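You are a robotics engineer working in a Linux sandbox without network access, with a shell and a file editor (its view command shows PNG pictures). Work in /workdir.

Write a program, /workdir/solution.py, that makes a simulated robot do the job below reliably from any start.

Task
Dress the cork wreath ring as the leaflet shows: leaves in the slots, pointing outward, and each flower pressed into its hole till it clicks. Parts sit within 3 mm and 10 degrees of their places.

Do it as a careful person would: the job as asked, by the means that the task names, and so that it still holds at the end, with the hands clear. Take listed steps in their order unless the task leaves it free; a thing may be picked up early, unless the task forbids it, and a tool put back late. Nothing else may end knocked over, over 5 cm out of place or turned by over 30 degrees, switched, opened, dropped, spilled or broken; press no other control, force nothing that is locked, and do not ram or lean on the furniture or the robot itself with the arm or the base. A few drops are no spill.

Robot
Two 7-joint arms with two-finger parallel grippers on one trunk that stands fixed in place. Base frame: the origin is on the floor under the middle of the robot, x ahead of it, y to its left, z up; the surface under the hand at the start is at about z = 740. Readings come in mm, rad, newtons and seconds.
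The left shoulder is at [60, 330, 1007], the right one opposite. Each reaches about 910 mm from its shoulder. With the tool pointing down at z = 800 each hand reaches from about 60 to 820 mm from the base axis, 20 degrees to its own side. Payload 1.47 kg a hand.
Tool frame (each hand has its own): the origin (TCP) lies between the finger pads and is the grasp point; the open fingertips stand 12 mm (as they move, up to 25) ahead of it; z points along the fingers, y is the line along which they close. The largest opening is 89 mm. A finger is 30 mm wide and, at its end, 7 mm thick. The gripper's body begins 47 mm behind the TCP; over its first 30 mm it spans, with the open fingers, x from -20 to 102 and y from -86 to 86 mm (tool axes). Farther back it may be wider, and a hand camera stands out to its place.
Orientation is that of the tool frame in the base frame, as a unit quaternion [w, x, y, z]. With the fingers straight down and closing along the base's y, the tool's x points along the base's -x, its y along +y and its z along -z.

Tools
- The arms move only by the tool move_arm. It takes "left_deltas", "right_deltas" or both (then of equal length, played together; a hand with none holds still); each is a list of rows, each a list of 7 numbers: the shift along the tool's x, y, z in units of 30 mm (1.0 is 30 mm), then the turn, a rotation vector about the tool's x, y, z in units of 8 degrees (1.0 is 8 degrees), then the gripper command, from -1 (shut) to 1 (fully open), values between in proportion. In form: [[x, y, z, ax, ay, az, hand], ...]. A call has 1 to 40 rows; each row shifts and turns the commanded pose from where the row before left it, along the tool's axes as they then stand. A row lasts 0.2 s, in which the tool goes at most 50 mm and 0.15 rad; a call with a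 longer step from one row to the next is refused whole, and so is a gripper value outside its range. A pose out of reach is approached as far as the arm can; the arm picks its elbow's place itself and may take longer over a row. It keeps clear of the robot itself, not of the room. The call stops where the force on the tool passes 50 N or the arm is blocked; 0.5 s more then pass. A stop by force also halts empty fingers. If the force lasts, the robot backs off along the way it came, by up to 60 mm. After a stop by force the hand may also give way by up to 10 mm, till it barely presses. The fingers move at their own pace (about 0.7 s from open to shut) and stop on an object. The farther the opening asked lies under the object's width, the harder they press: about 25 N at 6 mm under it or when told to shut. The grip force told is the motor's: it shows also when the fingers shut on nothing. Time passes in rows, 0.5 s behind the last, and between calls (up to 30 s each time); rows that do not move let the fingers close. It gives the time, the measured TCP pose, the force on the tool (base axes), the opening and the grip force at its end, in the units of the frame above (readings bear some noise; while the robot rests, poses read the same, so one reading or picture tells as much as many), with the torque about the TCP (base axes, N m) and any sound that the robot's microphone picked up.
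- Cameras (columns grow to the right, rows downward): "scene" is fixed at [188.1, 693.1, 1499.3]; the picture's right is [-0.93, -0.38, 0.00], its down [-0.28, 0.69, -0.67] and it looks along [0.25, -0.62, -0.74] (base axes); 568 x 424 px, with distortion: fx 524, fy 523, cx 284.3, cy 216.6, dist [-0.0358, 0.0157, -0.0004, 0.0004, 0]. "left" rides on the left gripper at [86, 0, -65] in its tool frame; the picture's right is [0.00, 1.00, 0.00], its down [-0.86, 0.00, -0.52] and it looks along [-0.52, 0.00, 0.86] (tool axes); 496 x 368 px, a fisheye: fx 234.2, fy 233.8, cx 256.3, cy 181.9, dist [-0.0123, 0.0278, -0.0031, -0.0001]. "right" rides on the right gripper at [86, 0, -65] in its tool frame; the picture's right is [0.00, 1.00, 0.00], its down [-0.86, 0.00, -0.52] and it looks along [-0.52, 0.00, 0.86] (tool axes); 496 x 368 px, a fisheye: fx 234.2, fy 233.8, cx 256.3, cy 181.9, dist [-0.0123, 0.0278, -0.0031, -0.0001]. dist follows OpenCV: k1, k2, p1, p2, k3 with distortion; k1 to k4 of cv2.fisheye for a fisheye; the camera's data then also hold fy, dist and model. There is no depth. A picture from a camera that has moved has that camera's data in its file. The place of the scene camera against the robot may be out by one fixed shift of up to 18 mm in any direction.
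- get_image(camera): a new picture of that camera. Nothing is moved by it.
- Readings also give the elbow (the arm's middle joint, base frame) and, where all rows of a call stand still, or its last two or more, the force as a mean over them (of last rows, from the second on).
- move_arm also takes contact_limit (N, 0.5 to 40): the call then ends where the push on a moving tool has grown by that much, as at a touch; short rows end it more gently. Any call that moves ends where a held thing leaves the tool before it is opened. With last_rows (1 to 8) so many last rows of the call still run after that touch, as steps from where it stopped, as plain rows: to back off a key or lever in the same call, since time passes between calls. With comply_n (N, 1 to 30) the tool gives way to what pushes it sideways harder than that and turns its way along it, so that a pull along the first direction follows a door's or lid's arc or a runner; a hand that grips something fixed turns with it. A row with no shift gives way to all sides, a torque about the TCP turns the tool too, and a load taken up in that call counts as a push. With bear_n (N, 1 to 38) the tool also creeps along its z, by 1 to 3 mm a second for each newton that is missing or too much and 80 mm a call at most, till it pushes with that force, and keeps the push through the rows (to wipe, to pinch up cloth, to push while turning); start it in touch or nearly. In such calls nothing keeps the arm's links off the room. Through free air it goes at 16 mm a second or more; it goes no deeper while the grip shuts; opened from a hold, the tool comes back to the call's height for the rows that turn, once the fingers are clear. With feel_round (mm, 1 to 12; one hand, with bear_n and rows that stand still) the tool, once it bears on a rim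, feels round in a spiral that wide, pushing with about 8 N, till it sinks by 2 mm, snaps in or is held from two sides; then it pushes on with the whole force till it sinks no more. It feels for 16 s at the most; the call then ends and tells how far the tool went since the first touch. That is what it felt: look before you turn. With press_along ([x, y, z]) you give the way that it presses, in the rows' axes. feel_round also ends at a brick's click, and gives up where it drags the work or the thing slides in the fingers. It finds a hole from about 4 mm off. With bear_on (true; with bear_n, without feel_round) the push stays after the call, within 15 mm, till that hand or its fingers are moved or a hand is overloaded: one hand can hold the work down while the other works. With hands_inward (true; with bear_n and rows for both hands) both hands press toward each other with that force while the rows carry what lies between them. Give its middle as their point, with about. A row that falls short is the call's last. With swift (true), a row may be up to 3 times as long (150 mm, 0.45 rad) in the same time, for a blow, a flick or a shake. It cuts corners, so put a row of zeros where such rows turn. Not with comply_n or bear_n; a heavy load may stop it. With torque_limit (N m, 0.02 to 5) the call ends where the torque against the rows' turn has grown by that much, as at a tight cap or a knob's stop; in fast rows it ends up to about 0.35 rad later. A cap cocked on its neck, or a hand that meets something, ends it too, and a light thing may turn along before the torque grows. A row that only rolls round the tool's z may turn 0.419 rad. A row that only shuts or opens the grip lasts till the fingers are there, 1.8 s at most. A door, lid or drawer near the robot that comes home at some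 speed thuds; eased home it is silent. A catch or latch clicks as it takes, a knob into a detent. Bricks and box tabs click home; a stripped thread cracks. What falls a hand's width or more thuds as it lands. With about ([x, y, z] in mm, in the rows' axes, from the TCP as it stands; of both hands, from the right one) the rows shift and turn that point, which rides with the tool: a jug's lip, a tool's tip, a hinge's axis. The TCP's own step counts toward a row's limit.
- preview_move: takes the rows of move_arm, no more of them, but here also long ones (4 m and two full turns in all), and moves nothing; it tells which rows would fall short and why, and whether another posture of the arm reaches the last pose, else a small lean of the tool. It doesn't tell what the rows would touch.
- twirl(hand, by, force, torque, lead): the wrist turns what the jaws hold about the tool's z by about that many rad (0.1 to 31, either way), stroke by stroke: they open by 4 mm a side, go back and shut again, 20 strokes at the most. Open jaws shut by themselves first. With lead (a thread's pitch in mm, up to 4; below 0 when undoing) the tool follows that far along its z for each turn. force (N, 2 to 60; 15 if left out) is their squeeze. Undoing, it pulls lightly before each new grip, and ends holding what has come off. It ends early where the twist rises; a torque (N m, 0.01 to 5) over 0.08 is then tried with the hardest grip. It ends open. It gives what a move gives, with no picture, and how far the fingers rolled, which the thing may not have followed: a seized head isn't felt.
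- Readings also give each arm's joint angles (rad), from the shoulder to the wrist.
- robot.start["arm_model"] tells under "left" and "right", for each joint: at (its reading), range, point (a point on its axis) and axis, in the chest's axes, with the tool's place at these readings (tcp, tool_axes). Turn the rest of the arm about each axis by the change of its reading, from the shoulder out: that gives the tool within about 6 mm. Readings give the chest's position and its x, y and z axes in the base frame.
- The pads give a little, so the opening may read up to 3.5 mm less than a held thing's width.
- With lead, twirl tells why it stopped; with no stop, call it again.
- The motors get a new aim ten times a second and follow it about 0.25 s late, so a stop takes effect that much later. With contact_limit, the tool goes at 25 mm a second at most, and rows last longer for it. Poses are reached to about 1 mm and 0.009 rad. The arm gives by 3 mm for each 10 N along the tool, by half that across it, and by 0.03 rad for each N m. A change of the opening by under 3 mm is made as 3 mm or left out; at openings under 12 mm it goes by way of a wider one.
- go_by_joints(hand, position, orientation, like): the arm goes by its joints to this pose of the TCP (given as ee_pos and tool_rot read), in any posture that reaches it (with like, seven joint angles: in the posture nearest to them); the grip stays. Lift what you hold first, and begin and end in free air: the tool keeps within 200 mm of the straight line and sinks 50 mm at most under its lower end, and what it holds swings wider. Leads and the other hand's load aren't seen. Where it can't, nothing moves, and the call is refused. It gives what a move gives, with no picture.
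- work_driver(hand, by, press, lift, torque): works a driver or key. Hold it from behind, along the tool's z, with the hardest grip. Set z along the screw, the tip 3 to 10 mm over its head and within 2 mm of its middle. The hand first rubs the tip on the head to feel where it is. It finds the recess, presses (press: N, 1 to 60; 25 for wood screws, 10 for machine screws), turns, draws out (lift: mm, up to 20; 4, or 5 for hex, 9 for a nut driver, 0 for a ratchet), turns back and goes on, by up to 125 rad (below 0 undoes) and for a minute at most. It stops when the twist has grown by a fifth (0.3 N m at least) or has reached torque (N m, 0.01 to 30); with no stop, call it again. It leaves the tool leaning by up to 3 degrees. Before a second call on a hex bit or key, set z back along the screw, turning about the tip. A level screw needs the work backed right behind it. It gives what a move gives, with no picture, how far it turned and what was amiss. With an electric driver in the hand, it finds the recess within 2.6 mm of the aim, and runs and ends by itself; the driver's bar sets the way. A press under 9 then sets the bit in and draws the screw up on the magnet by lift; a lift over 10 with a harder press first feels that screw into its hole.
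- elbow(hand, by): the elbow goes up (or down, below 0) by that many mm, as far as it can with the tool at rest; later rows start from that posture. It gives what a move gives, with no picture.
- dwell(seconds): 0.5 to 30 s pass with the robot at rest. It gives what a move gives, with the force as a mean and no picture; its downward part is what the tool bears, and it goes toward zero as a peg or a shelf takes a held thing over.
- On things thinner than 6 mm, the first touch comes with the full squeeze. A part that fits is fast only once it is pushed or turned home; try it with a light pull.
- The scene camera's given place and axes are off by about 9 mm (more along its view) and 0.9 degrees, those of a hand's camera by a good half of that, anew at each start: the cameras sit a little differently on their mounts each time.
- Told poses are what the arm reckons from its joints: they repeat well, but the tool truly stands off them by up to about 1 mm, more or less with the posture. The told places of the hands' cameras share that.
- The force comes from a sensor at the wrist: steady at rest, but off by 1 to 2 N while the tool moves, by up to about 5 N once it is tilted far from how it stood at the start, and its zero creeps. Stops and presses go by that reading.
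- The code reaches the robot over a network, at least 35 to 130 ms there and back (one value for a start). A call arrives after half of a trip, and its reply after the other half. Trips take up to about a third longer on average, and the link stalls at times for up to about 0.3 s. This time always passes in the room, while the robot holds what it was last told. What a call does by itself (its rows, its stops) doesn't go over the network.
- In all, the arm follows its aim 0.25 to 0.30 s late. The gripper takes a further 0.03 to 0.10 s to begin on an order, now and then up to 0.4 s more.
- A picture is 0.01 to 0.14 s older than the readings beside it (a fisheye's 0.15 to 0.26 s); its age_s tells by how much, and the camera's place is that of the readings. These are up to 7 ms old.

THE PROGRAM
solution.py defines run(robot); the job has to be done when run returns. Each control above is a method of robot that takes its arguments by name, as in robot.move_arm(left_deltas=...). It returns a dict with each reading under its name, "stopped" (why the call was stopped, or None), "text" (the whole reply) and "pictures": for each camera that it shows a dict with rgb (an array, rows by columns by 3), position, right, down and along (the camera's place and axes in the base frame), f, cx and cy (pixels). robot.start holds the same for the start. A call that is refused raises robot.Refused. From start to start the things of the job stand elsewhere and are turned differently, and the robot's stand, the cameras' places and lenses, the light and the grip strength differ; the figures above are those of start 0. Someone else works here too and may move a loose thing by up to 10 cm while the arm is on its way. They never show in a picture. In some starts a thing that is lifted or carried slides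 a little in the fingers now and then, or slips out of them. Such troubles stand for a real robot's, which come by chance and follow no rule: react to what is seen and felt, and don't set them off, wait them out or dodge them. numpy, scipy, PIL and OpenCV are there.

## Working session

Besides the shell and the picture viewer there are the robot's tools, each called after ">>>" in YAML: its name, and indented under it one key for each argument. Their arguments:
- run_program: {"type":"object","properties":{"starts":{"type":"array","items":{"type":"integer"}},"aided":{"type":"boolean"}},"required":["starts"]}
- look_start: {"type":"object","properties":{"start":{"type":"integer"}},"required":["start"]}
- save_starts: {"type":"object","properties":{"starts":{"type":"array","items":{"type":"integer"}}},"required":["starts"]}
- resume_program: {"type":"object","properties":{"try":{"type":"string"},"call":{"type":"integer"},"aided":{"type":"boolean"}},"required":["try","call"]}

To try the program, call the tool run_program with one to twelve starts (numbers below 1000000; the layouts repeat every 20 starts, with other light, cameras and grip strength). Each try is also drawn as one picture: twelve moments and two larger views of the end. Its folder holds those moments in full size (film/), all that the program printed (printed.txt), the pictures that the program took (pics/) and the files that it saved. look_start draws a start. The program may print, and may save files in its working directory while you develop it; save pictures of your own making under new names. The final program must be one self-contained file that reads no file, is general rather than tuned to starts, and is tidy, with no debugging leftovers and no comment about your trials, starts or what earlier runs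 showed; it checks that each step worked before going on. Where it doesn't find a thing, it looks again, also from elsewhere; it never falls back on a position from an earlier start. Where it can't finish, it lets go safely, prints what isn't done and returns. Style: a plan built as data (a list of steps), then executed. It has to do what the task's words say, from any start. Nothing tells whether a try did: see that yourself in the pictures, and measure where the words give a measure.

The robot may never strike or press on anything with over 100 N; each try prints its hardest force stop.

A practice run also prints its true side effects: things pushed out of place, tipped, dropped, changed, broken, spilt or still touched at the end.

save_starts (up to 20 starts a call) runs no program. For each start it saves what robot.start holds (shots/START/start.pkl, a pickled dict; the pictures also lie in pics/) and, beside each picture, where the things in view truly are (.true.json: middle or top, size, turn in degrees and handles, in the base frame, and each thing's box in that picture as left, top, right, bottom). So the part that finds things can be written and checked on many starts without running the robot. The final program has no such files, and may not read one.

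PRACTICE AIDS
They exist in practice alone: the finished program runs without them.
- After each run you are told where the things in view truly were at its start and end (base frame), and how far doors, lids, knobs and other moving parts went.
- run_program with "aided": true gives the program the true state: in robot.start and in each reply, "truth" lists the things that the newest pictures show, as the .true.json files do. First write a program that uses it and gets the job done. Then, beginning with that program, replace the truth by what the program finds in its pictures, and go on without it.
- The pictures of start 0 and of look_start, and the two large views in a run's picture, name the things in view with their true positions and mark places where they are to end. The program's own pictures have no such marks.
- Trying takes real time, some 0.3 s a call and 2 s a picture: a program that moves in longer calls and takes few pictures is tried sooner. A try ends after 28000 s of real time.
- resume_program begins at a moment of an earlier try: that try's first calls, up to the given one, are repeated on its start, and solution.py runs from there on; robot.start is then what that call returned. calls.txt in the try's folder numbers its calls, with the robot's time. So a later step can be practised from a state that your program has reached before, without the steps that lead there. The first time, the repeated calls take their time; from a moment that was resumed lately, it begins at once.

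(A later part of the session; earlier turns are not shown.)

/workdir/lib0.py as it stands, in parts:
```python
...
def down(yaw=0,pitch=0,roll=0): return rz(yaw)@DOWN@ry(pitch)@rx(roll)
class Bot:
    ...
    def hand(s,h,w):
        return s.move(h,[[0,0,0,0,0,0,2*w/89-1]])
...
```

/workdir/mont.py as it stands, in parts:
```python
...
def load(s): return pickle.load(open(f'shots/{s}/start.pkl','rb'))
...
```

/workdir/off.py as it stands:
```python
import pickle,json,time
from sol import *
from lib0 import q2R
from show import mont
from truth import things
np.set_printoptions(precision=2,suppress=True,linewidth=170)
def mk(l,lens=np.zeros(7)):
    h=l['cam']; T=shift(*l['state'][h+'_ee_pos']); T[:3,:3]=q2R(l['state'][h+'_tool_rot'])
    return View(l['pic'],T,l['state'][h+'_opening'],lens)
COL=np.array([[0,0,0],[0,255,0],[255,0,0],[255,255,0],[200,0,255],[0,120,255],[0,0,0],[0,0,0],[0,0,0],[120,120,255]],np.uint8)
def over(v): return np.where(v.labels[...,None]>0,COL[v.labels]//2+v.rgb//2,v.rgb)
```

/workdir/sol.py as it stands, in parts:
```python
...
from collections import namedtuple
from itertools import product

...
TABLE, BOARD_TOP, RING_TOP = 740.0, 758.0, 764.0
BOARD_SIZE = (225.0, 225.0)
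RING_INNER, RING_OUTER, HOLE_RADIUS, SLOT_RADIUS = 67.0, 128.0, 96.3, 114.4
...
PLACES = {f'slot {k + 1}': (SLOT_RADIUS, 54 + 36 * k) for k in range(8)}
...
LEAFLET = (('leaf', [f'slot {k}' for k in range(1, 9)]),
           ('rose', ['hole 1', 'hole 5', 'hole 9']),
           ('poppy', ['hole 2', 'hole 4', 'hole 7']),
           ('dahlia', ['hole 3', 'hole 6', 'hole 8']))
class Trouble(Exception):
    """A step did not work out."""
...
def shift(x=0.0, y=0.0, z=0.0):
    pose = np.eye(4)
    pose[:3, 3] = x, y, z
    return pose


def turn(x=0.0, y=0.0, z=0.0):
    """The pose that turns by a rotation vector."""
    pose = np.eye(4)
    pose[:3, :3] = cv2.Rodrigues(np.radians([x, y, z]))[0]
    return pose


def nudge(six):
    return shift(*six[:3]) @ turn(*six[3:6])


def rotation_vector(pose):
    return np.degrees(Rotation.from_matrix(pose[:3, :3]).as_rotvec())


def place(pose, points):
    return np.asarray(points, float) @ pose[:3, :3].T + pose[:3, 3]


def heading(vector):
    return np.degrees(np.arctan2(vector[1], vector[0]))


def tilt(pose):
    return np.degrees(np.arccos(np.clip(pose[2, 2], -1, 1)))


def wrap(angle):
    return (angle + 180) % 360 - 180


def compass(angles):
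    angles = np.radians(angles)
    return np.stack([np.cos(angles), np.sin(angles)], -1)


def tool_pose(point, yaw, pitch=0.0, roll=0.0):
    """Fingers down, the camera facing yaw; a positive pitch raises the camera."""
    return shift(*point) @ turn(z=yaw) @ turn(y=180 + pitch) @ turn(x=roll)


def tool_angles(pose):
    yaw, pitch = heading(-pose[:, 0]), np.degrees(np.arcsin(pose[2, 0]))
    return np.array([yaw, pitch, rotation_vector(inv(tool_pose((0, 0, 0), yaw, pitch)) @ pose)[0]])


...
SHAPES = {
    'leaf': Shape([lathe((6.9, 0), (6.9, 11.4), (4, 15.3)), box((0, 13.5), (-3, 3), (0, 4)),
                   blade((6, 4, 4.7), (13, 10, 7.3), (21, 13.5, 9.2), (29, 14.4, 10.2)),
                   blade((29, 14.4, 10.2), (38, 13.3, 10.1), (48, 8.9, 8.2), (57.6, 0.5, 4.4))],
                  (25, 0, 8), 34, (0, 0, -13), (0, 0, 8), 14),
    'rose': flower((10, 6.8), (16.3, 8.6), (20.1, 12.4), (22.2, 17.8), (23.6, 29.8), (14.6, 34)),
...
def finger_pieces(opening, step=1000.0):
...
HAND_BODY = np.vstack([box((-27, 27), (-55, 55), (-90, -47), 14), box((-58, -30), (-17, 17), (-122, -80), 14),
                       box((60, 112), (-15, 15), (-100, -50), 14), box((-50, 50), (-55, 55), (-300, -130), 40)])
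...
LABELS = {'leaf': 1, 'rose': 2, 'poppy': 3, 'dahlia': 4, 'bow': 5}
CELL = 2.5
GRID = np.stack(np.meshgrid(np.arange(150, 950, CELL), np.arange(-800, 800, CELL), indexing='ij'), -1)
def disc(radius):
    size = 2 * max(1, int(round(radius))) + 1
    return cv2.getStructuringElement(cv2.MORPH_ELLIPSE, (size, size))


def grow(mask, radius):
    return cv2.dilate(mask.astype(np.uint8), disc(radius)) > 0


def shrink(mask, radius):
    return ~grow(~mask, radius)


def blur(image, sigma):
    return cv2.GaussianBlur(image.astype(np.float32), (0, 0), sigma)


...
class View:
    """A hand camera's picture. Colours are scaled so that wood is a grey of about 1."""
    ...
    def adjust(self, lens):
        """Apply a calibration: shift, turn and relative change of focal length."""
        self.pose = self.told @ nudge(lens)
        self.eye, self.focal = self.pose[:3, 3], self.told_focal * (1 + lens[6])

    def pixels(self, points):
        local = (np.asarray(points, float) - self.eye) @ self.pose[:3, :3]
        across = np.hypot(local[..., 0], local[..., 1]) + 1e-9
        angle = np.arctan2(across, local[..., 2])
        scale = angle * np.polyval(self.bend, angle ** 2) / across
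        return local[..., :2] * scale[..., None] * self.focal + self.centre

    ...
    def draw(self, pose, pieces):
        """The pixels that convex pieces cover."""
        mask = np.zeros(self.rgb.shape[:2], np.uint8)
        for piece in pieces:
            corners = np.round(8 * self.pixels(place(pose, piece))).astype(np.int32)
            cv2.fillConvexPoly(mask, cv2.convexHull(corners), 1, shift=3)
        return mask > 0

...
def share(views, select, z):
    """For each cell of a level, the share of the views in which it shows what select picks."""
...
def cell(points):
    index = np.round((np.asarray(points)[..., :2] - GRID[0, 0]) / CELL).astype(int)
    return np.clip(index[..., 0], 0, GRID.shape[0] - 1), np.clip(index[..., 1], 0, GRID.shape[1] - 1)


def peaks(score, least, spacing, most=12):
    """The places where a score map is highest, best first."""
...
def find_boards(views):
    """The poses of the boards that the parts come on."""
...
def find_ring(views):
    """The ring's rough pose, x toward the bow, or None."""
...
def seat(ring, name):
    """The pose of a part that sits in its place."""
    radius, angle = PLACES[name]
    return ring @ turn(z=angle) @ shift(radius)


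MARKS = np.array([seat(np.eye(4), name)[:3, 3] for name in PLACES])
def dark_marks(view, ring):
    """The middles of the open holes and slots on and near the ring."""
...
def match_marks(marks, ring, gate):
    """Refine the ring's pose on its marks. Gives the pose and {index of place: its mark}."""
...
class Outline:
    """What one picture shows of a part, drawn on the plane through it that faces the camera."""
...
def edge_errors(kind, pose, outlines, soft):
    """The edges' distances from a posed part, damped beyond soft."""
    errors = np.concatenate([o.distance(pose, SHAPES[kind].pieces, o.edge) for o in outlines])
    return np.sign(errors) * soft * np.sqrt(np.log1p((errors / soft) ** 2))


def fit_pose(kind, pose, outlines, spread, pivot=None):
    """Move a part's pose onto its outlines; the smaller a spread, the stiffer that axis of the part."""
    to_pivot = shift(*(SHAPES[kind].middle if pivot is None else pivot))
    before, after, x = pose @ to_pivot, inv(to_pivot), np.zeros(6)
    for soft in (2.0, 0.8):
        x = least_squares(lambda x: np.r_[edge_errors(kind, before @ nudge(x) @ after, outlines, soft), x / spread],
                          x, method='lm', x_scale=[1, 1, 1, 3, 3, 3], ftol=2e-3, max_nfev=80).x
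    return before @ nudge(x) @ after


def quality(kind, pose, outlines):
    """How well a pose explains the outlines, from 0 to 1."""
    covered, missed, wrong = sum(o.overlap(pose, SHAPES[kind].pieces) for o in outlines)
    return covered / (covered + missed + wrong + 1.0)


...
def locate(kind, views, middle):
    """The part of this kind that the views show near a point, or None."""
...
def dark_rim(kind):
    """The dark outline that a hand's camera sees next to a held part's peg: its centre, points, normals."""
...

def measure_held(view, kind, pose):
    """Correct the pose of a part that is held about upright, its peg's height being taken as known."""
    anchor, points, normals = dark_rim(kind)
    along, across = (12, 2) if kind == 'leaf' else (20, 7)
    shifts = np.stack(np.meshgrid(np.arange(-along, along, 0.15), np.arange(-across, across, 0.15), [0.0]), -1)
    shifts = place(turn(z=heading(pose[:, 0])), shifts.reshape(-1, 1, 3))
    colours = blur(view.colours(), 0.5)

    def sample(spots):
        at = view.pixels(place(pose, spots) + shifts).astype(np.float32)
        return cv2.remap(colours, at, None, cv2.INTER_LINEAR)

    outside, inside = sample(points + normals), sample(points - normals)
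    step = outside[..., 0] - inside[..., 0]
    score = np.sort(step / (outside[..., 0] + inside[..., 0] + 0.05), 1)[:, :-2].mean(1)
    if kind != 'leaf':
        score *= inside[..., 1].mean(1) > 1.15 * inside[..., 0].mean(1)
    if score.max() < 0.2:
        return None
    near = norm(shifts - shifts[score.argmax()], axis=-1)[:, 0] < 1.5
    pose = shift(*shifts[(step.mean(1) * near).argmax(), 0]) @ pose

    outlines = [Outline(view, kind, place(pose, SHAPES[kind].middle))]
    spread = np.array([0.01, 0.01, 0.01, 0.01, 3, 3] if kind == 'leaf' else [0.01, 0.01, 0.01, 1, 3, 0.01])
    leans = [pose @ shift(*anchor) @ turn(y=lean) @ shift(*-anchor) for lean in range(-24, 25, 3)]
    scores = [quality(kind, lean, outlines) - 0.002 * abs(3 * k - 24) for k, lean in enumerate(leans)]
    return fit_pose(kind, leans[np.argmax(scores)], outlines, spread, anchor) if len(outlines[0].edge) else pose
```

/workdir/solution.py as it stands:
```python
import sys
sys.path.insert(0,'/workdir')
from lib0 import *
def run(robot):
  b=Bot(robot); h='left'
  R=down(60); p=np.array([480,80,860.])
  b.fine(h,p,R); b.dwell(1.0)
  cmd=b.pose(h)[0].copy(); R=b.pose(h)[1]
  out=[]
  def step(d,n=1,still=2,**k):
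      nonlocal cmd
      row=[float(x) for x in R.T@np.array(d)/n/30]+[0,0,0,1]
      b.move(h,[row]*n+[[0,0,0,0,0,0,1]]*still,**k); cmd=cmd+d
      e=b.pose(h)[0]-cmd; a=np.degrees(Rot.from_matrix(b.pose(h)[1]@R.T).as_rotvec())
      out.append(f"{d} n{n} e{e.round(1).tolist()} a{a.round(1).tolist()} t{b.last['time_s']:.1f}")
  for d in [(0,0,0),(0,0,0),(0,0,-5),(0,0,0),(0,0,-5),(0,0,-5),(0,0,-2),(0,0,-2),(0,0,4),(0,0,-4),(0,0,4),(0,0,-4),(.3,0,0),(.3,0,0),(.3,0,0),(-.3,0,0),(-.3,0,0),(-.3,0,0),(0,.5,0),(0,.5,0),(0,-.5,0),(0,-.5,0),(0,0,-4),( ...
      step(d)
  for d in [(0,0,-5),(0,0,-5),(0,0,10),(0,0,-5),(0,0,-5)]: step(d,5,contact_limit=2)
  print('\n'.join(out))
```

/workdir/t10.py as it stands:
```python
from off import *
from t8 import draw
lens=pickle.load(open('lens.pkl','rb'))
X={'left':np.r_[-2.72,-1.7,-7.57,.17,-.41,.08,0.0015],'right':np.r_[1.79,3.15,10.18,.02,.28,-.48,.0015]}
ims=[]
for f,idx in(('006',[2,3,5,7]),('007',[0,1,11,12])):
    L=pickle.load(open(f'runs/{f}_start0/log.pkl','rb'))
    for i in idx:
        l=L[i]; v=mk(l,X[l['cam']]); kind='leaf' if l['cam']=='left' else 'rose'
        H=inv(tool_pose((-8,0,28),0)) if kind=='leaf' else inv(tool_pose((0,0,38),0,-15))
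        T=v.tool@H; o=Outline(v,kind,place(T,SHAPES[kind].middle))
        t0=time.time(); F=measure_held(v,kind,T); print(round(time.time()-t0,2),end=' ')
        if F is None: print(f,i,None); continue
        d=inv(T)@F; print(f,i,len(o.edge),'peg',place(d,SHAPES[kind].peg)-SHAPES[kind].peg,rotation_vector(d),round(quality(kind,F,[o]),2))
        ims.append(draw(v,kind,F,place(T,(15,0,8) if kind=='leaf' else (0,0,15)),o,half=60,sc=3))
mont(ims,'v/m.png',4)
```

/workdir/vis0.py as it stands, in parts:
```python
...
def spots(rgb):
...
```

View /workdir/v/m.png

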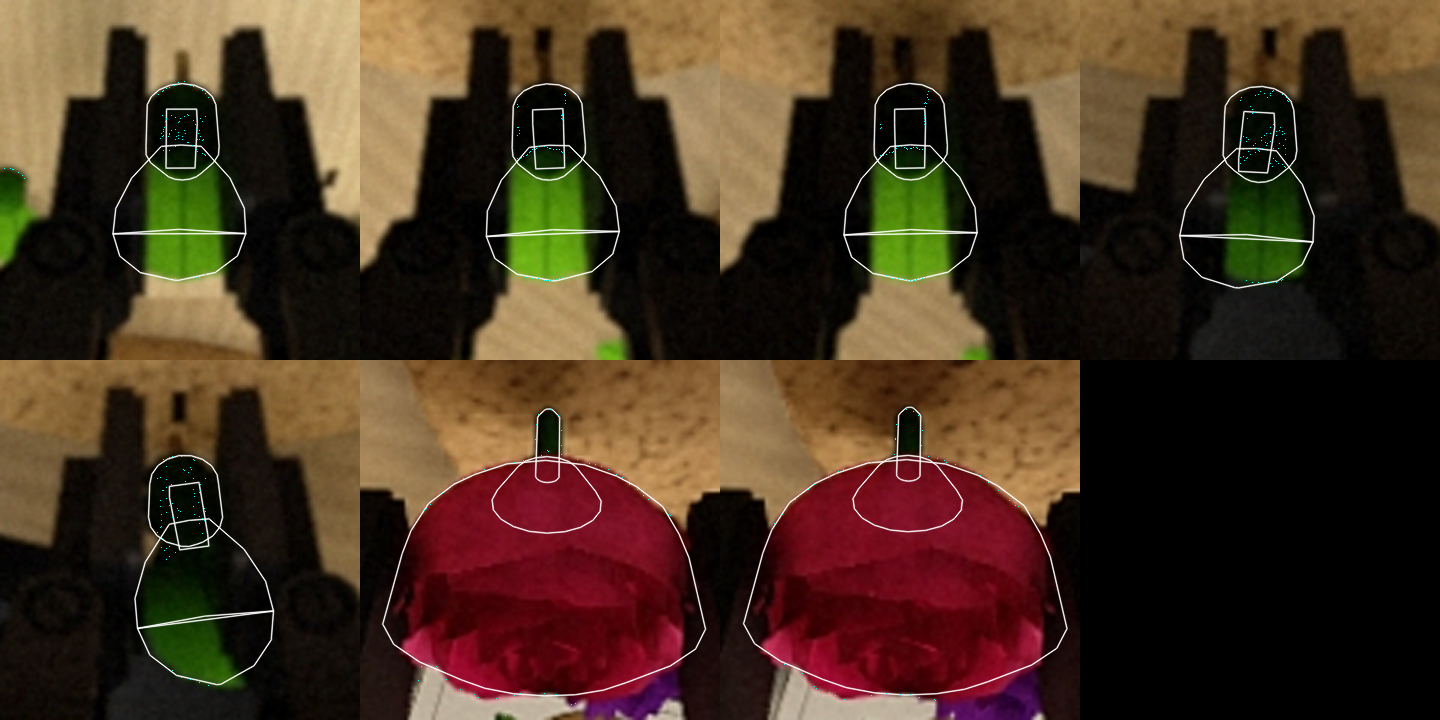

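```bash
cd /workdir && python3 - <<'E'
s=open('src/c_parts.py').read()
s=s.replace('''def fit_pose(kind, pose, outlines, spread, pivot=None):''','''def fit_pose(kind, pose, outlines, spread):''')
s=s.replace('''    to_pivot = shift(*(SHAPES[kind].middle if pivot is None else pivot))
    before, after, x = pose @ to_pivot, inv(to_pivot), np.zeros(6)''','''    to_middle = shift(*SHAPES[kind].middle)
    before, after, x = pose @ to_middle, inv(to_middle), np.zeros(6)''')
a=s.index("def measure_held")
s=s[:a]+'''def measure_held(view, kind, pose):
    """Correct the pose of a part that is held about upright, its peg's height being taken as known."""
    colours = blur(view.colours(), 0.5)

    def sample(points):
        return cv2.remap(colours, view.pixels(points).astype(np.float32), None, cv2.INTER_LINEAR)

    anchor, points, normals = dark_rim(kind)
    along, across = (12, 2) if kind == 'leaf' else (20, 7)
    shifts = np.stack(np.meshgrid(np.arange(-along, along, 0.15), np.arange(-across, across, 0.15), [0.0]), -1)
    shifts = place(turn(z=heading(pose[:, 0])), shifts.reshape(-1, 1, 3))
    outside, inside = (sample(place(pose, points + side * normals) + shifts) for side in (1, -1))
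    step = outside[..., 0] - inside[..., 0]
    score = np.sort(step / (outside[..., 0] + inside[..., 0] + 0.05), 1)[:, :-2].mean(1)
    if kind != 'leaf':
        score *= inside[..., 1].mean(1) > 1.15 * inside[..., 0].mean(1)
    if score.max() < 0.2:
        return None
    near = norm(shifts - shifts[score.argmax()], axis=-1)[:, 0] < 1.5
    pose = shift(*shifts[(step.mean(1) * near).argmax(), 0]) @ pose

    if kind == 'leaf':
        yaws, rib = np.arange(-18, 18.1, 0.5), np.c_[np.arange(18, 48), np.zeros(30), np.full(30, 8.5)]
        left, middle, right = (sample(np.array([place(pose @ turn(z=yaw), rib + (0, y, 0)) for yaw in yaws]))[..., 1]
                               for y in (1.8, 0, -1.8))
        darker = np.clip((np.minimum(left, right) - middle) / (middle + 0.1), 0, None).mean(1)
        pose = pose @ turn(z=yaws[(darker - 0.0005 * abs(yaws)).argmax()])

    outlines, leans = [Outline(view, kind, place(pose, SHAPES[kind].middle))], np.arange(-25, 26)
    poses = [pose @ shift(*anchor) @ turn(y=lean) @ shift(*-anchor) for lean in leans]
    scores = [np.exp(-edge_errors(kind, leaning, outlines, 100) ** 2 / 2).sum() for leaning in poses]
    return poses[np.argmax((np.array(scores) + 3) / (1 + (leans / 20) ** 2))]
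'''
open('src/c_parts.py','w').write(s)
E
cat > src/d_arm.py <<'E'


# ---------------------------------------------------------------- an arm

CARRY_HEIGHT = 862.0


class Arm:
    def __init__(self, robot, side):
        self.robot, self.side, self.sign = robot, side, 1 if side == 'left' else -1
        start = robot.start
        self.shoulder = start['chest position'] + start['arm_model'][side]['point'][0] @ np.array(start['chest axes'])
        self.lens = np.zeros(7)
        self.read(start)
        self.aim, self.asked = self.pose, self.opening

    def read(self, reply):
        self.pose = shift(*reply[f'{self.side}_ee_pos'])
        self.pose[:3, :3] = Rotation.from_quat(np.roll(reply[f'{self.side}_tool_rot'], -1)).as_matrix()
        self.opening, self.joints = reply[f'{self.side}_opening'], reply[f'{self.side}_joint angles']
        self.force, self.reply = np.array(reply[f'{self.side}_force']), reply

    def bearing(self, point):
        return heading(np.asarray(point)[:2] - self.shoulder[:2])

    def twist(self, pose):
        """The hand's yaw against the arm. The wrist's last joint ends at 0 and at 360."""
        return (tool_angles(pose)[0] - self.bearing(pose[:3, 3])) % 360

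    def reaches(self, pose):
        shoulder = place(inv(pose), self.shoulder)
        return 230 < np.hypot(np.hypot(*shoulder[:2]) - 76, shoulder[2] + 247) < 634

    def way(self, start, goal, step):
        """The poses after start on a straight line to goal, turning the way round that the wrist allows."""
        first, last = tool_angles(start), tool_angles(goal)
        wrist = self.bearing(start[:3, 3]) + 180 + self.sign * np.degrees(self.joints[6])
        first[0] = wrist + wrap(first[0] - wrist)
        last[0] = first[0] + wrap(last[0] - first[0])
        slack = 20 if norm(goal[:2, 3] - start[:2, 3]) < 60 and abs(last[0] - first[0]) < 25 else 0
        if not -slack <= last[0] - self.bearing(goal[:3, 3]) <= 360 + slack:
            last[0] = self.bearing(goal[:3, 3]) + self.twist(goal)
        swing = np.hypot(*(last - first)[:2]) + abs(last - first)[2]
        count = int(np.ceil(max(norm(goal[:3, 3] - start[:3, 3]) / step, swing / 8.3, 1)))
        return [tool_pose(start[:3, 3] + t * (goal - start)[:3, 3], *(first + t * (last - first)))
                for t in np.linspace(0, 1, count + 1)[1:]]

    def follow(self, poses, **options):
        """Pass through the poses, a row each. Gives the reason if the robot stopped early."""
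        for k in range(0, len(poses), 40):
            rows = []
            for pose in poses[k:k + 40]:
                step, self.aim = inv(self.aim) @ pose, pose
                rows.append([*(step[:3, 3] / 30), *(rotation_vector(step) / 8), min(1, self.asked / 44.5 - 1)])
            self.read(self.robot.move_arm(**{f'{self.side}_deltas': np.array(rows).tolist()}, **options))
            if self.reply['stopped']:
                self.aim = self.pose
                return self.reply['stopped']
        # The arm stands a little off its aim at random, so one reading corrects the aim only in part.
        error = inv(self.aim) @ self.pose
        weight = 0.35 if norm(error[:3, 3]) < 1.3 else 1.0
        self.aim = self.aim @ nudge(weight * np.r_[error[:3, 3], rotation_vector(error)])
        return None

    def move(self, *goals, step=45.0):
        """Go through free air by straight lines and come to rest."""
        poses = [self.aim]
        for goal in goals:
            poses += self.way(poses[-1], goal, step)
        stopped = self.follow(poses[1:] + poses[-1:] * 2)
        if stopped or norm(self.pose[:3, 3] - goals[-1][:3, 3]) > 12:
            raise Trouble(f'the {self.side} arm did not get through: {stopped}')

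    def travel(self, goal, height=CARRY_HEIGHT):
        """Go up, across and down."""
        if norm(goal[:2, 3] - self.aim[:2, 3]) < 30 and norm(rotation_vector(inv(self.aim) @ goal)) < 20:
            return self.move(goal)
        lifts = [shift(z=max(0, height - pose[2, 3])) @ pose for pose in (self.aim, goal)]
        return self.move(*[lift for lift in lifts if lift[2, 3] < height + 0.01], goal)

    def feel(self, goal, limit, step):
        """Go slowly toward goal till the push grows by limit. Tells whether it did."""
        poses = self.way(self.aim, goal, step)
        stopped = self.follow(poses + poses[-1:] * 2, contact_limit=limit)
        return stopped is not None

    def lift(self, by, step=20.0):
        self.move(shift(z=by) @ self.aim, step=step)

    def set_fingers(self, opening):
        self.asked = max(opening, 0)
        self.follow([self.aim])

    def look(self):
        return View(self.robot.get_image(camera=self.side)['pictures'][self.side], self.pose, self.opening, self.lens)

    def look_from(self, pose):
        self.travel(pose)
        return self.look()

    def hovering(self, point, twist, pitch=0.0):
        """A pose with the TCP at a point, or as near to it as the arm reaches."""
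        point = np.array(point, float)
        way = np.r_[compass(self.bearing(point)), 0] * (1 if norm((point - self.shoulder)[:2]) > 400 else -1)
        poses = (tool_pose(point - back * way, self.bearing(point) + twist, pitch) for back in range(0, 400, 10))
        return next(filter(self.reaches, poses))

    def park(self):
        self.travel(self.hovering((330, self.sign * 470, 1000), 180))
E
cat > src/e_site.py <<'E'


# ---------------------------------------------------------------- what stands on the table

def tall_things(views, ring):
    """A height map of the leaflet and other big things that are no part of the work."""
    def pale(view):
        r, g, b = cv2.split(blur(view.colours(), 1))
        return (b > 1.2 * r) & (b > 0.7) & (b < 2.2 * r)

    def gaudy(view):
        r, g, b = cv2.split(blur(view.colours(), 1))
        return ((b < 0.68 * g) & (g > 0.85 * r) | (b >= 2.2 * r)) & (view.labels != LABELS['leaf'])

    heights = np.full(GRID.shape[:2], TABLE)
    cloth = grow(shrink(shrink(grow(share(views, gaudy, TABLE + 25) > 0.7, 3), 3), 15), 19)
    paper = grow(shrink(shrink(grow(share(views, pale, TABLE) > 0.7, 8), 8), 10), 16)
    heights[cloth] = TABLE + 70
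    heights[paper & (GRID[..., 0] > ring[0, 3] + RING_OUTER)] = TABLE + 300
    return heights


def spot_parts(views, kind):
    """The rough places of the parts of a kind."""
    level, radius = (762, 9) if kind == 'leaf' else (774, 17)
    seen = share(views, lambda view: shrink(grow(view.labels == LABELS[kind], 3), 3), level)
    kernel = disc(radius / CELL).astype(np.float32)
    solid = cv2.filter2D(seen, -1, kernel / kernel.sum())
    crowded = cv2.blur(seen, (45, 45)) > 0.6
    return [np.r_[at, level] for at in peaks(solid * ~crowded + 0.1 * blur(seen, 4), 0.42, 40, 16)]


def on_board(board, margin=0.0):
    local = (GRID - board[:2, 3]) @ board[:2, :2]
    return (abs(local) < np.array(BOARD_SIZE) / 2 + margin).all(-1)


class Ground:
    """Heights to keep the hand above, once with a narrow margin and once with a wide one."""

    def __init__(self, heights):
        self.narrow, self.wide = (cv2.dilate(heights.astype(np.float32), disc(cells)) for cells in (1, 3))

    def cost(self, points):
        """None if one of the points would strike, else how near they come to it, from 0 to 1."""
        at = cell(points)
        if (points[:, 2] - self.narrow[at]).min() < 1.2:
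            return None
        return float(np.clip(1 - (points[:, 2] - self.wide[at]).min() / 3, 0, 1))


@lru_cache(maxsize=None)
def hand_points(*openings):
    return np.vstack([HAND_BODY] + [piece for opening in openings for piece in finger_pieces(opening, 5)])


# ---------------------------------------------------------------- grasps

# tool: where the hand goes; held: the part's pose in the hand then; opening: before it shuts on width.
Grasp = namedtuple('Grasp', 'cost tool held opening width')


def levelled(part):
    """The part's pose with its y level, so that level fingers can take it; one for each way they may face."""
    pose, middle = part.pose, SHAPES[part.kind].hold
    if part.kind == 'leaf':
        turns = [turn(z=heading(pose[:, 0])) @ turn(y=-np.degrees(np.arcsin(pose[2, 0])))]
    elif tilt(pose) < 10:
        turns = [turn(z=yaw) for yaw in range(0, 360, 15)]
    else:
        turns = [turn(z=heading(pose[:, 2])) @ turn(y=tilt(pose))]
    return [shift(*place(pose, middle)) @ way @ inv(shift(*middle)) for way in turns]


def best_grasp(arm, ground, options):
    """The cheapest of the options that the arm reaches without striking anything."""
    best = None
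    for option in sorted(options, key=lambda option: option.cost):
        if best is not None and best.cost <= option.cost:
            break
        if arm.reaches(option.tool) and arm.reaches(shift(z=70) @ option.tool):
            crowding = ground.cost(place(option.tool, hand_points(option.opening, option.width)))
            if crowding is not None and (best is None or option.cost + 3 * crowding < best.cost):
                best = option._replace(cost=option.cost + 3 * crowding)
    return best


def placing_grasps(arm, part):
    """The grasps from which a part can go straight into the ring, its peg in sight of the hand's camera."""
    shape, leaf = SHAPES[part.kind], part.kind == 'leaf'
    if tilt(part.pose) > (40 if leaf else 70) or leaf and abs(part.pose[2, 1]) > 0.3:
        return
    leans, sideways, depths, openings = ((0, 7, -7, 14, -12), (-8,), (20, 22, 24), (28, 22)) if leaf else \
                                        ((-18, -22), (-2, -6, -10), (17, 20, 23), (62, 55))
    for pose, lean, x, z, opening in product(levelled(part), leans, sideways, depths, openings):
        in_part = tool_pose(shape.hold, 0, lean) @ shift(-x, 0, -z)
        if place(in_part, finger_pieces(shape.width)[0])[:, 2].min() > 1.5:
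            tool = pose @ in_part
            cost = abs(lean - leans[0]) / 8 + abs(x - sideways[0]) / 8 + abs(z - depths[0]) / 4
            cost += (opening != openings[0]) + abs(arm.twist(tool) - 180) / 200
            yield Grasp(cost, tool, inv(in_part), opening, shape.width)
E
cat > src/f_job.py <<'E'


# ---------------------------------------------------------------- the job

class Job:
    def __init__(self, robot):
        self.arms = [Arm(robot, side) for side in ('left', 'right')]
        self.ring, self.boards, self.tall = None, [], np.full(GRID.shape[:2], TABLE)
        self.spots, self.filled, self.busy = {}, {}, None

    def use(self, arm):
        """Give the middle of the table to this arm."""
        if self.busy not in (None, arm):
            self.busy.park()
        self.busy = arm
        return arm

    # -- looking about

    def get_ready(self):
        for arm in self.arms:
            arm.asked = 89
            arm.park()
        for arm in self.arms:
            self.calibrate(self.use(arm))
        self.survey()

    def seek_ring(self, arm):
        points = [(450, 0), (560, 100), (560, -100), (380, 120), (380, -120)]
        if self.ring is not None:
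            points.insert(0, self.ring[:2, 3])
        for point, twist in product(points, (100, 260)):
            view = arm.look_from(arm.hovering((*point, 980), twist, 15))
            ring = find_ring([view])
            if ring is not None:
                self.ring = match_marks(dark_marks(view, ring), ring, 12)[0]
                return
        raise Trouble('the ring is not to be found')

    def calibrate(self, arm):
        """Find how the hand's camera truly sits, from the ring's holes seen from several sides."""
        for _ in range(3):
            self.seek_ring(arm)
            views = [arm.look_from(arm.hovering((*self.ring[:2, 3], z), twist, pitch)) for z, twist, pitch in
                     ((865, 50, 0), (930, 115, 18), (880, 180, -10), (900, 245, 18), (865, 310, 0))]
            ring = self.ring
            for gate in (30, 8):
                sightings = []
                for view in views:
                    view.adjust(arm.lens)
                    pairs = match_marks(dark_marks(view, ring), ring, gate)[1]
                    if len(pairs) > 5:
                        sightings.append((view, list(pairs), view.pixels(list(pairs.values()))))
                if len(sightings) < 4:
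                    break
                arm.lens, ring, error = calibrate(sightings, ring)
            else:
                note('calib', arm.side, arm.lens, error, [len(s[1]) for s in sightings], ring[:2, 3], heading(ring[:, 0]))
                if error < 0.3:
                    self.ring = ring
                    return
            arm.lens = np.zeros(7)
        raise Trouble(f'the {arm.side} camera could not be calibrated')

    def survey(self):
        """Look over the whole table for the boards, the parts and whatever is in the way."""
        views = []
        for arm in sorted(self.arms, key=lambda arm: arm is not self.busy):
            self.use(arm)
            views += [arm.look_from(arm.hovering((x, arm.sign * y, 1060), 180 + arm.sign * twist, pitch))
                      for x, y, twist, pitch in ((430, 130, 50, 25), (440, 380, 0, 25), (430, 420, -130, 20),
                                                 (470, 200, -110, 20))]
        self.boards, self.tall = find_boards(views), tall_things(views, self.ring)
        self.spots = {kind: [at for at in spot_parts(views, kind) if self.tall[cell(at)] == TABLE] for kind in SHAPES}
        note('boards', [(b[:2, 3], heading(b[:, 0])) for b in self.boards], 'spots', self.spots)

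    def ground(self, views=(), part=None):
        """The table with all that stands on it, as far as the views show it, but for one part."""
        heights = self.tall.copy()
        for board in self.boards:
            heights[on_board(board) & (heights == TABLE)] = BOARD_TOP
        heights[norm(GRID - self.ring[:2, 3], axis=-1) < RING_OUTER + 2] = RING_TOP + 10
        if part is not None:
            own = place(part.pose, SHAPES[part.kind].middle)
            leaves = share(views, lambda view: (view.labels == LABELS['leaf'])
                           & ~grow(view.draw(part.pose, SHAPES[part.kind].pieces), 5), 763) > 0.55
            heights[grow(shrink(leaves, 1), 2)] = 778
            for kind in ('rose', 'poppy', 'dahlia'):
                for at in spot_parts(views, kind):
                    if norm((at - own)[:2]) > 25:
                        heights[norm(GRID - at[:2], axis=-1) < 24] = 797
        return Ground(heights)

    # -- taking a part

    def examine(self, arm, kind, middle):
        """Look at a part from three sides. Gives the part, or None, and the views."""
        twist = np.clip(180 + arm.sign * np.degrees(arm.joints[6]), 60, 300)
        yaw = arm.bearing(middle) + twist
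        views = []
        for offset in ((60, 100), (-30, 0), (60, -100)):
            point = place(shift(*middle[:2], 858) @ turn(z=yaw), (*offset, 0))
            views.append(arm.look_from(arm.hovering(point, yaw - arm.bearing(point))))
        return locate(kind, views, middle), views

    def grip(self, arm, grasp):
        arm.asked = grasp.opening
        above = shift(z=30) @ grasp.tool
        arm.travel(above)
        if arm.feel(grasp.tool, 4, 4) and arm.pose[2, 3] - grasp.tool[2, 3] > 3:
            raise Trouble('the fingers met something on the way down')
        arm.set_fingers(grasp.width - 7)
        note('grip', arm.opening, arm.force, (inv(grasp.tool) @ arm.pose)[:3, 3], arm.joints)
        if abs(arm.opening - grasp.width) > 3:
            raise Trouble('the fingers did not shut on the part as they should')
        arm.lift(22, 8)

    def fetch(self, kind):
        """Take a loose part of this kind. Gives the arm and the part's pose in its hand."""
        while self.spots[kind]:
            middle = self.spots[kind].pop(0)
            arm = self.use(self.arms[int(middle[1] < self.ring[1, 3])])
            arm.asked = 89
            part, views = self.examine(arm, kind, middle)
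            if part is None:
                note('none', middle)
                continue
            grasp = best_grasp(arm, self.ground(views, part), placing_grasps(arm, part))
            note('part', kind, part.pose[:3, 3], tilt(part.pose), part.quality, grasp and (grasp.cost, tool_angles(grasp.tool)))
            if grasp is None:
                continue
            self.grip(arm, grasp)
            return arm, grasp.held
        raise Trouble(f'no {kind} is left')

    # -- putting it in

    def sight(self, view, name):
        """A place on the ring as a close view shows it, or None if the ring is not where it was."""
        ring, pairs = match_marks(dark_marks(view, self.ring), self.ring, 12)
        index = list(PLACES).index(name)
        if name.startswith('slot'):
            pairs.pop(index, None)
            if sum(norm(MARKS[k] - MARKS[index]) < 115 for k in pairs) < 3:
                return None
        elif index not in pairs:
            return None
        self.ring = ring
        weights = (10 + norm(MARKS[list(pairs)] - MARKS[index], axis=1)) ** -4.0
        return shift(*np.average(list(pairs.values()) - place(ring, MARKS[list(pairs)]), 0, weights)) @ seat(ring, name)

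    def insert(self, arm, kind, name, held):
        shape = SHAPES[kind]
        raised = shift(z=8 - shape.peg[2])
        if kind == 'leaf':
            facing, aside = np.eye(4), shift(-22)
        else:
            poses = {spin: seat(self.ring, name) @ turn(z=spin) @ inv(held) for spin in (100, -100)}
            spin = min(poses, key=lambda spin: abs(arm.twist(poses[spin]) - 180) + 500 * (not arm.reaches(poses[spin])))
            facing, aside = turn(z=spin), shift(4)
        for attempt in range(6):
            view = arm.look_from(seat(self.ring, name) @ facing @ raised @ aside @ inv(held))
            target, pose = self.sight(view, name), measure_held(view, kind, view.tool @ held)
            if target is None or pose is None:
                raise Trouble(f'lost {target is None} {pose is None}')
            change = inv(held) @ inv(view.tool) @ pose
            held = inv(view.tool) @ pose
            target = target @ facing
            arm.move(target @ raised @ inv(held))
            start = place(inv(target) @ arm.pose @ held, shape.peg)
            touched = arm.feel(target @ shift(z=-3) @ inv(held), 3, 1)
            peg = place(inv(target) @ arm.pose @ held, shape.peg)
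            note('try', name, attempt, 'chg', place(change, shape.peg) - shape.peg, rotation_vector(change), 'start', start, 'end', peg, arm.force, arm.reply['stopped'])
            if peg[2] < -5:
                break
            held = inv(arm.pose) @ shift(z=-peg[2]) @ arm.pose @ held
            arm.lift(8)
        else:
            raise Trouble('no way in')
        if kind != 'leaf':
            for limit in (8, 15, 25):
                arm.feel(shift(z=-9) @ arm.aim, limit, 1)
                note('press', limit, place(inv(target) @ arm.pose @ held, shape.peg), arm.force, [l for l in arm.reply['text'].split('\n') if not l.startswith(('left', 'right', 'chest', 'time_s'))])
                if 'click' in arm.reply['text']:
                    break
        arm.set_fingers(shape.width + 12)
        arm.lift(50)
        view = arm.look()
        outlines = [Outline(view, kind, place(target, shape.middle))]
        pose = fit_pose(kind, target, outlines, np.array([9, 9, .02, .02, .02, 9 if kind == 'leaf' else .02]))
        note('check', (inv(target) @ pose)[:3, 3], rotation_vector(inv(target) @ pose), quality(kind, pose, outlines))


def run(robot):
    job = Job(robot)
    job.get_ready()
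    for kind, names in LEAFLET:
        for name in names[:4]:
            try:
                arm, held = job.fetch(kind)
                job.insert(arm, kind, name, held)
            except Trouble as trouble:
                note('TROUBLE', trouble)
                job.busy.set_fingers(job.busy.opening + 12)
                job.busy.lift(50)
    job.busy.park()
E
sed -i 's/^from itertools import product/from functools import lru_cache\nfrom itertools import product/' src/a_base.py
cat > src/z_dev.py <<'E'


import os, pickle, sys, time
np.set_printoptions(precision=1, suppress=True, linewidth=250)
_n = [0]; _t = [0]
def _fmt(x):
    if isinstance(x, (float, np.floating)): return f'{x:.2f}'
    if isinstance(x, np.ndarray): return '[' + ' '.join(f'{v:.1f}' for v in x.ravel()) + ']'
    if isinstance(x, (list, tuple)): return '(' + ' '.join(_fmt(v) for v in x) + ')'
    if isinstance(x, dict): return ' '.join(f'{k}:{_fmt(v)}' for k, v in x.items())
    return str(x)[:150]
def note(*a):
    with open('log.txt', 'a') as f: f.write(f'{_t[0]:.0f}s p{_n[0] - 1} ' + ' '.join(_fmt(x) for x in a) + '\n')
_init = View.__init__
def _vinit(self, picture, tool, opening, lens):
    _init(self, picture, tool, opening, lens)
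    if _t[0]:
        os.makedirs('views', exist_ok=True)
        pickle.dump((picture, tool, opening, lens), open(f'views/{_n[0]}.pkl', 'wb')); _n[0] += 1
View.__init__ = _vinit
_read = Arm.read
def _aread(self, reply):
    _read(self, reply); _t[0] = reply['time_s'] + 1e-3
    if reply.get('stopped') or 'sound' in reply['text']:
        with open('stops.txt', 'a') as f: f.write(f"{_t[0]:.0f}s {reply['stopped']} | {[l for l in reply['text'].split(chr(10)) if not l.startswith(('left', 'right', 'chest', 'time_s', 'stopped'))]}\n")
Arm.read = _aread
E
cat > build.py <<'E'
import glob,sys
src=''.join(open(f).read() for f in sorted(glob.glob('/workdir/src/[a-y]_*.py')))
open('/workdir/sol.py','w').write(src+"\ndef note(*a): print(*a)\n")
open('/workdir/solution.py','w').write(src+open('/workdir/src/z_dev.py').read()+(open(sys.argv[1]).read() if len(sys.argv)>1 else ''))
E
python3 build.py; python3 t10.py; python3 -c "
import pickle; st=pickle.load(open('shots/0/start.pkl','rb')); print(type(st['arm_model']['left']['point']), type(st['chest position']), st['arm_model']['left']['point'][0])"; df -h /workdir | tail -1
```

```text
0.04 006 2 90 peg [ 1.28 -0.19  0.12] [ 0.01 -1.    1.5 ] 0.84
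0.05 006 3 59 peg [2.1  1.16 0.26] [ 0.02 -2.    1.  ] 0.71
0.04 006 5 59 peg [1.65 1.31 0.25] [ 0.02 -2.    1.  ] 0.71
0.02 006 7 None
0.03 007 0 89 peg [ 2.85 -0.2   0.24] [ 0.01 -2.    0.5 ] 0.85
0.03 007 1 76 peg [ 5.32 -0.55  0.11] [ -0.11  -1.   -12.5 ] 0.65
0.13 007 11 101 peg [ 2.4  0.8 -0. ] [ 0.  3. -0.] 0.96
0.1 007 12 98 peg [2.1  0.95 0.01] [-0.  3.  0.] 0.96
<class 'list'> <class 'list'> [60.0, 330.0, 0.0]
/dev/vda        252G  1.8G   80G   3% /
```

```bash
cd /workdir; ls; ls src runs; wc -l src/*
```

```text
__pycache__
build.py
cal0.py
close.pkl
fits.pkl
kin.py
lens.pkl
lib0.py
meas.py
mont.py
off.py
pics
runs
shots
show.py
sol.py
solution.py
src
start0
t1.py
t10.py
t2.py
t3.py
t4.py
t5.py
t6.py
t7.py
t8.py
t9.py
truth.py
v
vis0.py
runs:
002_start1
003_start0
004_start0
005_start0
006_start0
007_start0
008_start1
008_start13
008_start15
008_start17
008_start3
008_start7
009_start0

src:
a_base.py
b_view.py
c_parts.py
d_arm.py
e_site.py
f_job.py
z_dev.py
  144 src/a_base.py
  244 src/b_view.py
  191 src/c_parts.py
  109 src/d_arm.py
  101 src/e_site.py
  206 src/f_job.py
   26 src/z_dev.py
 1021 total
```

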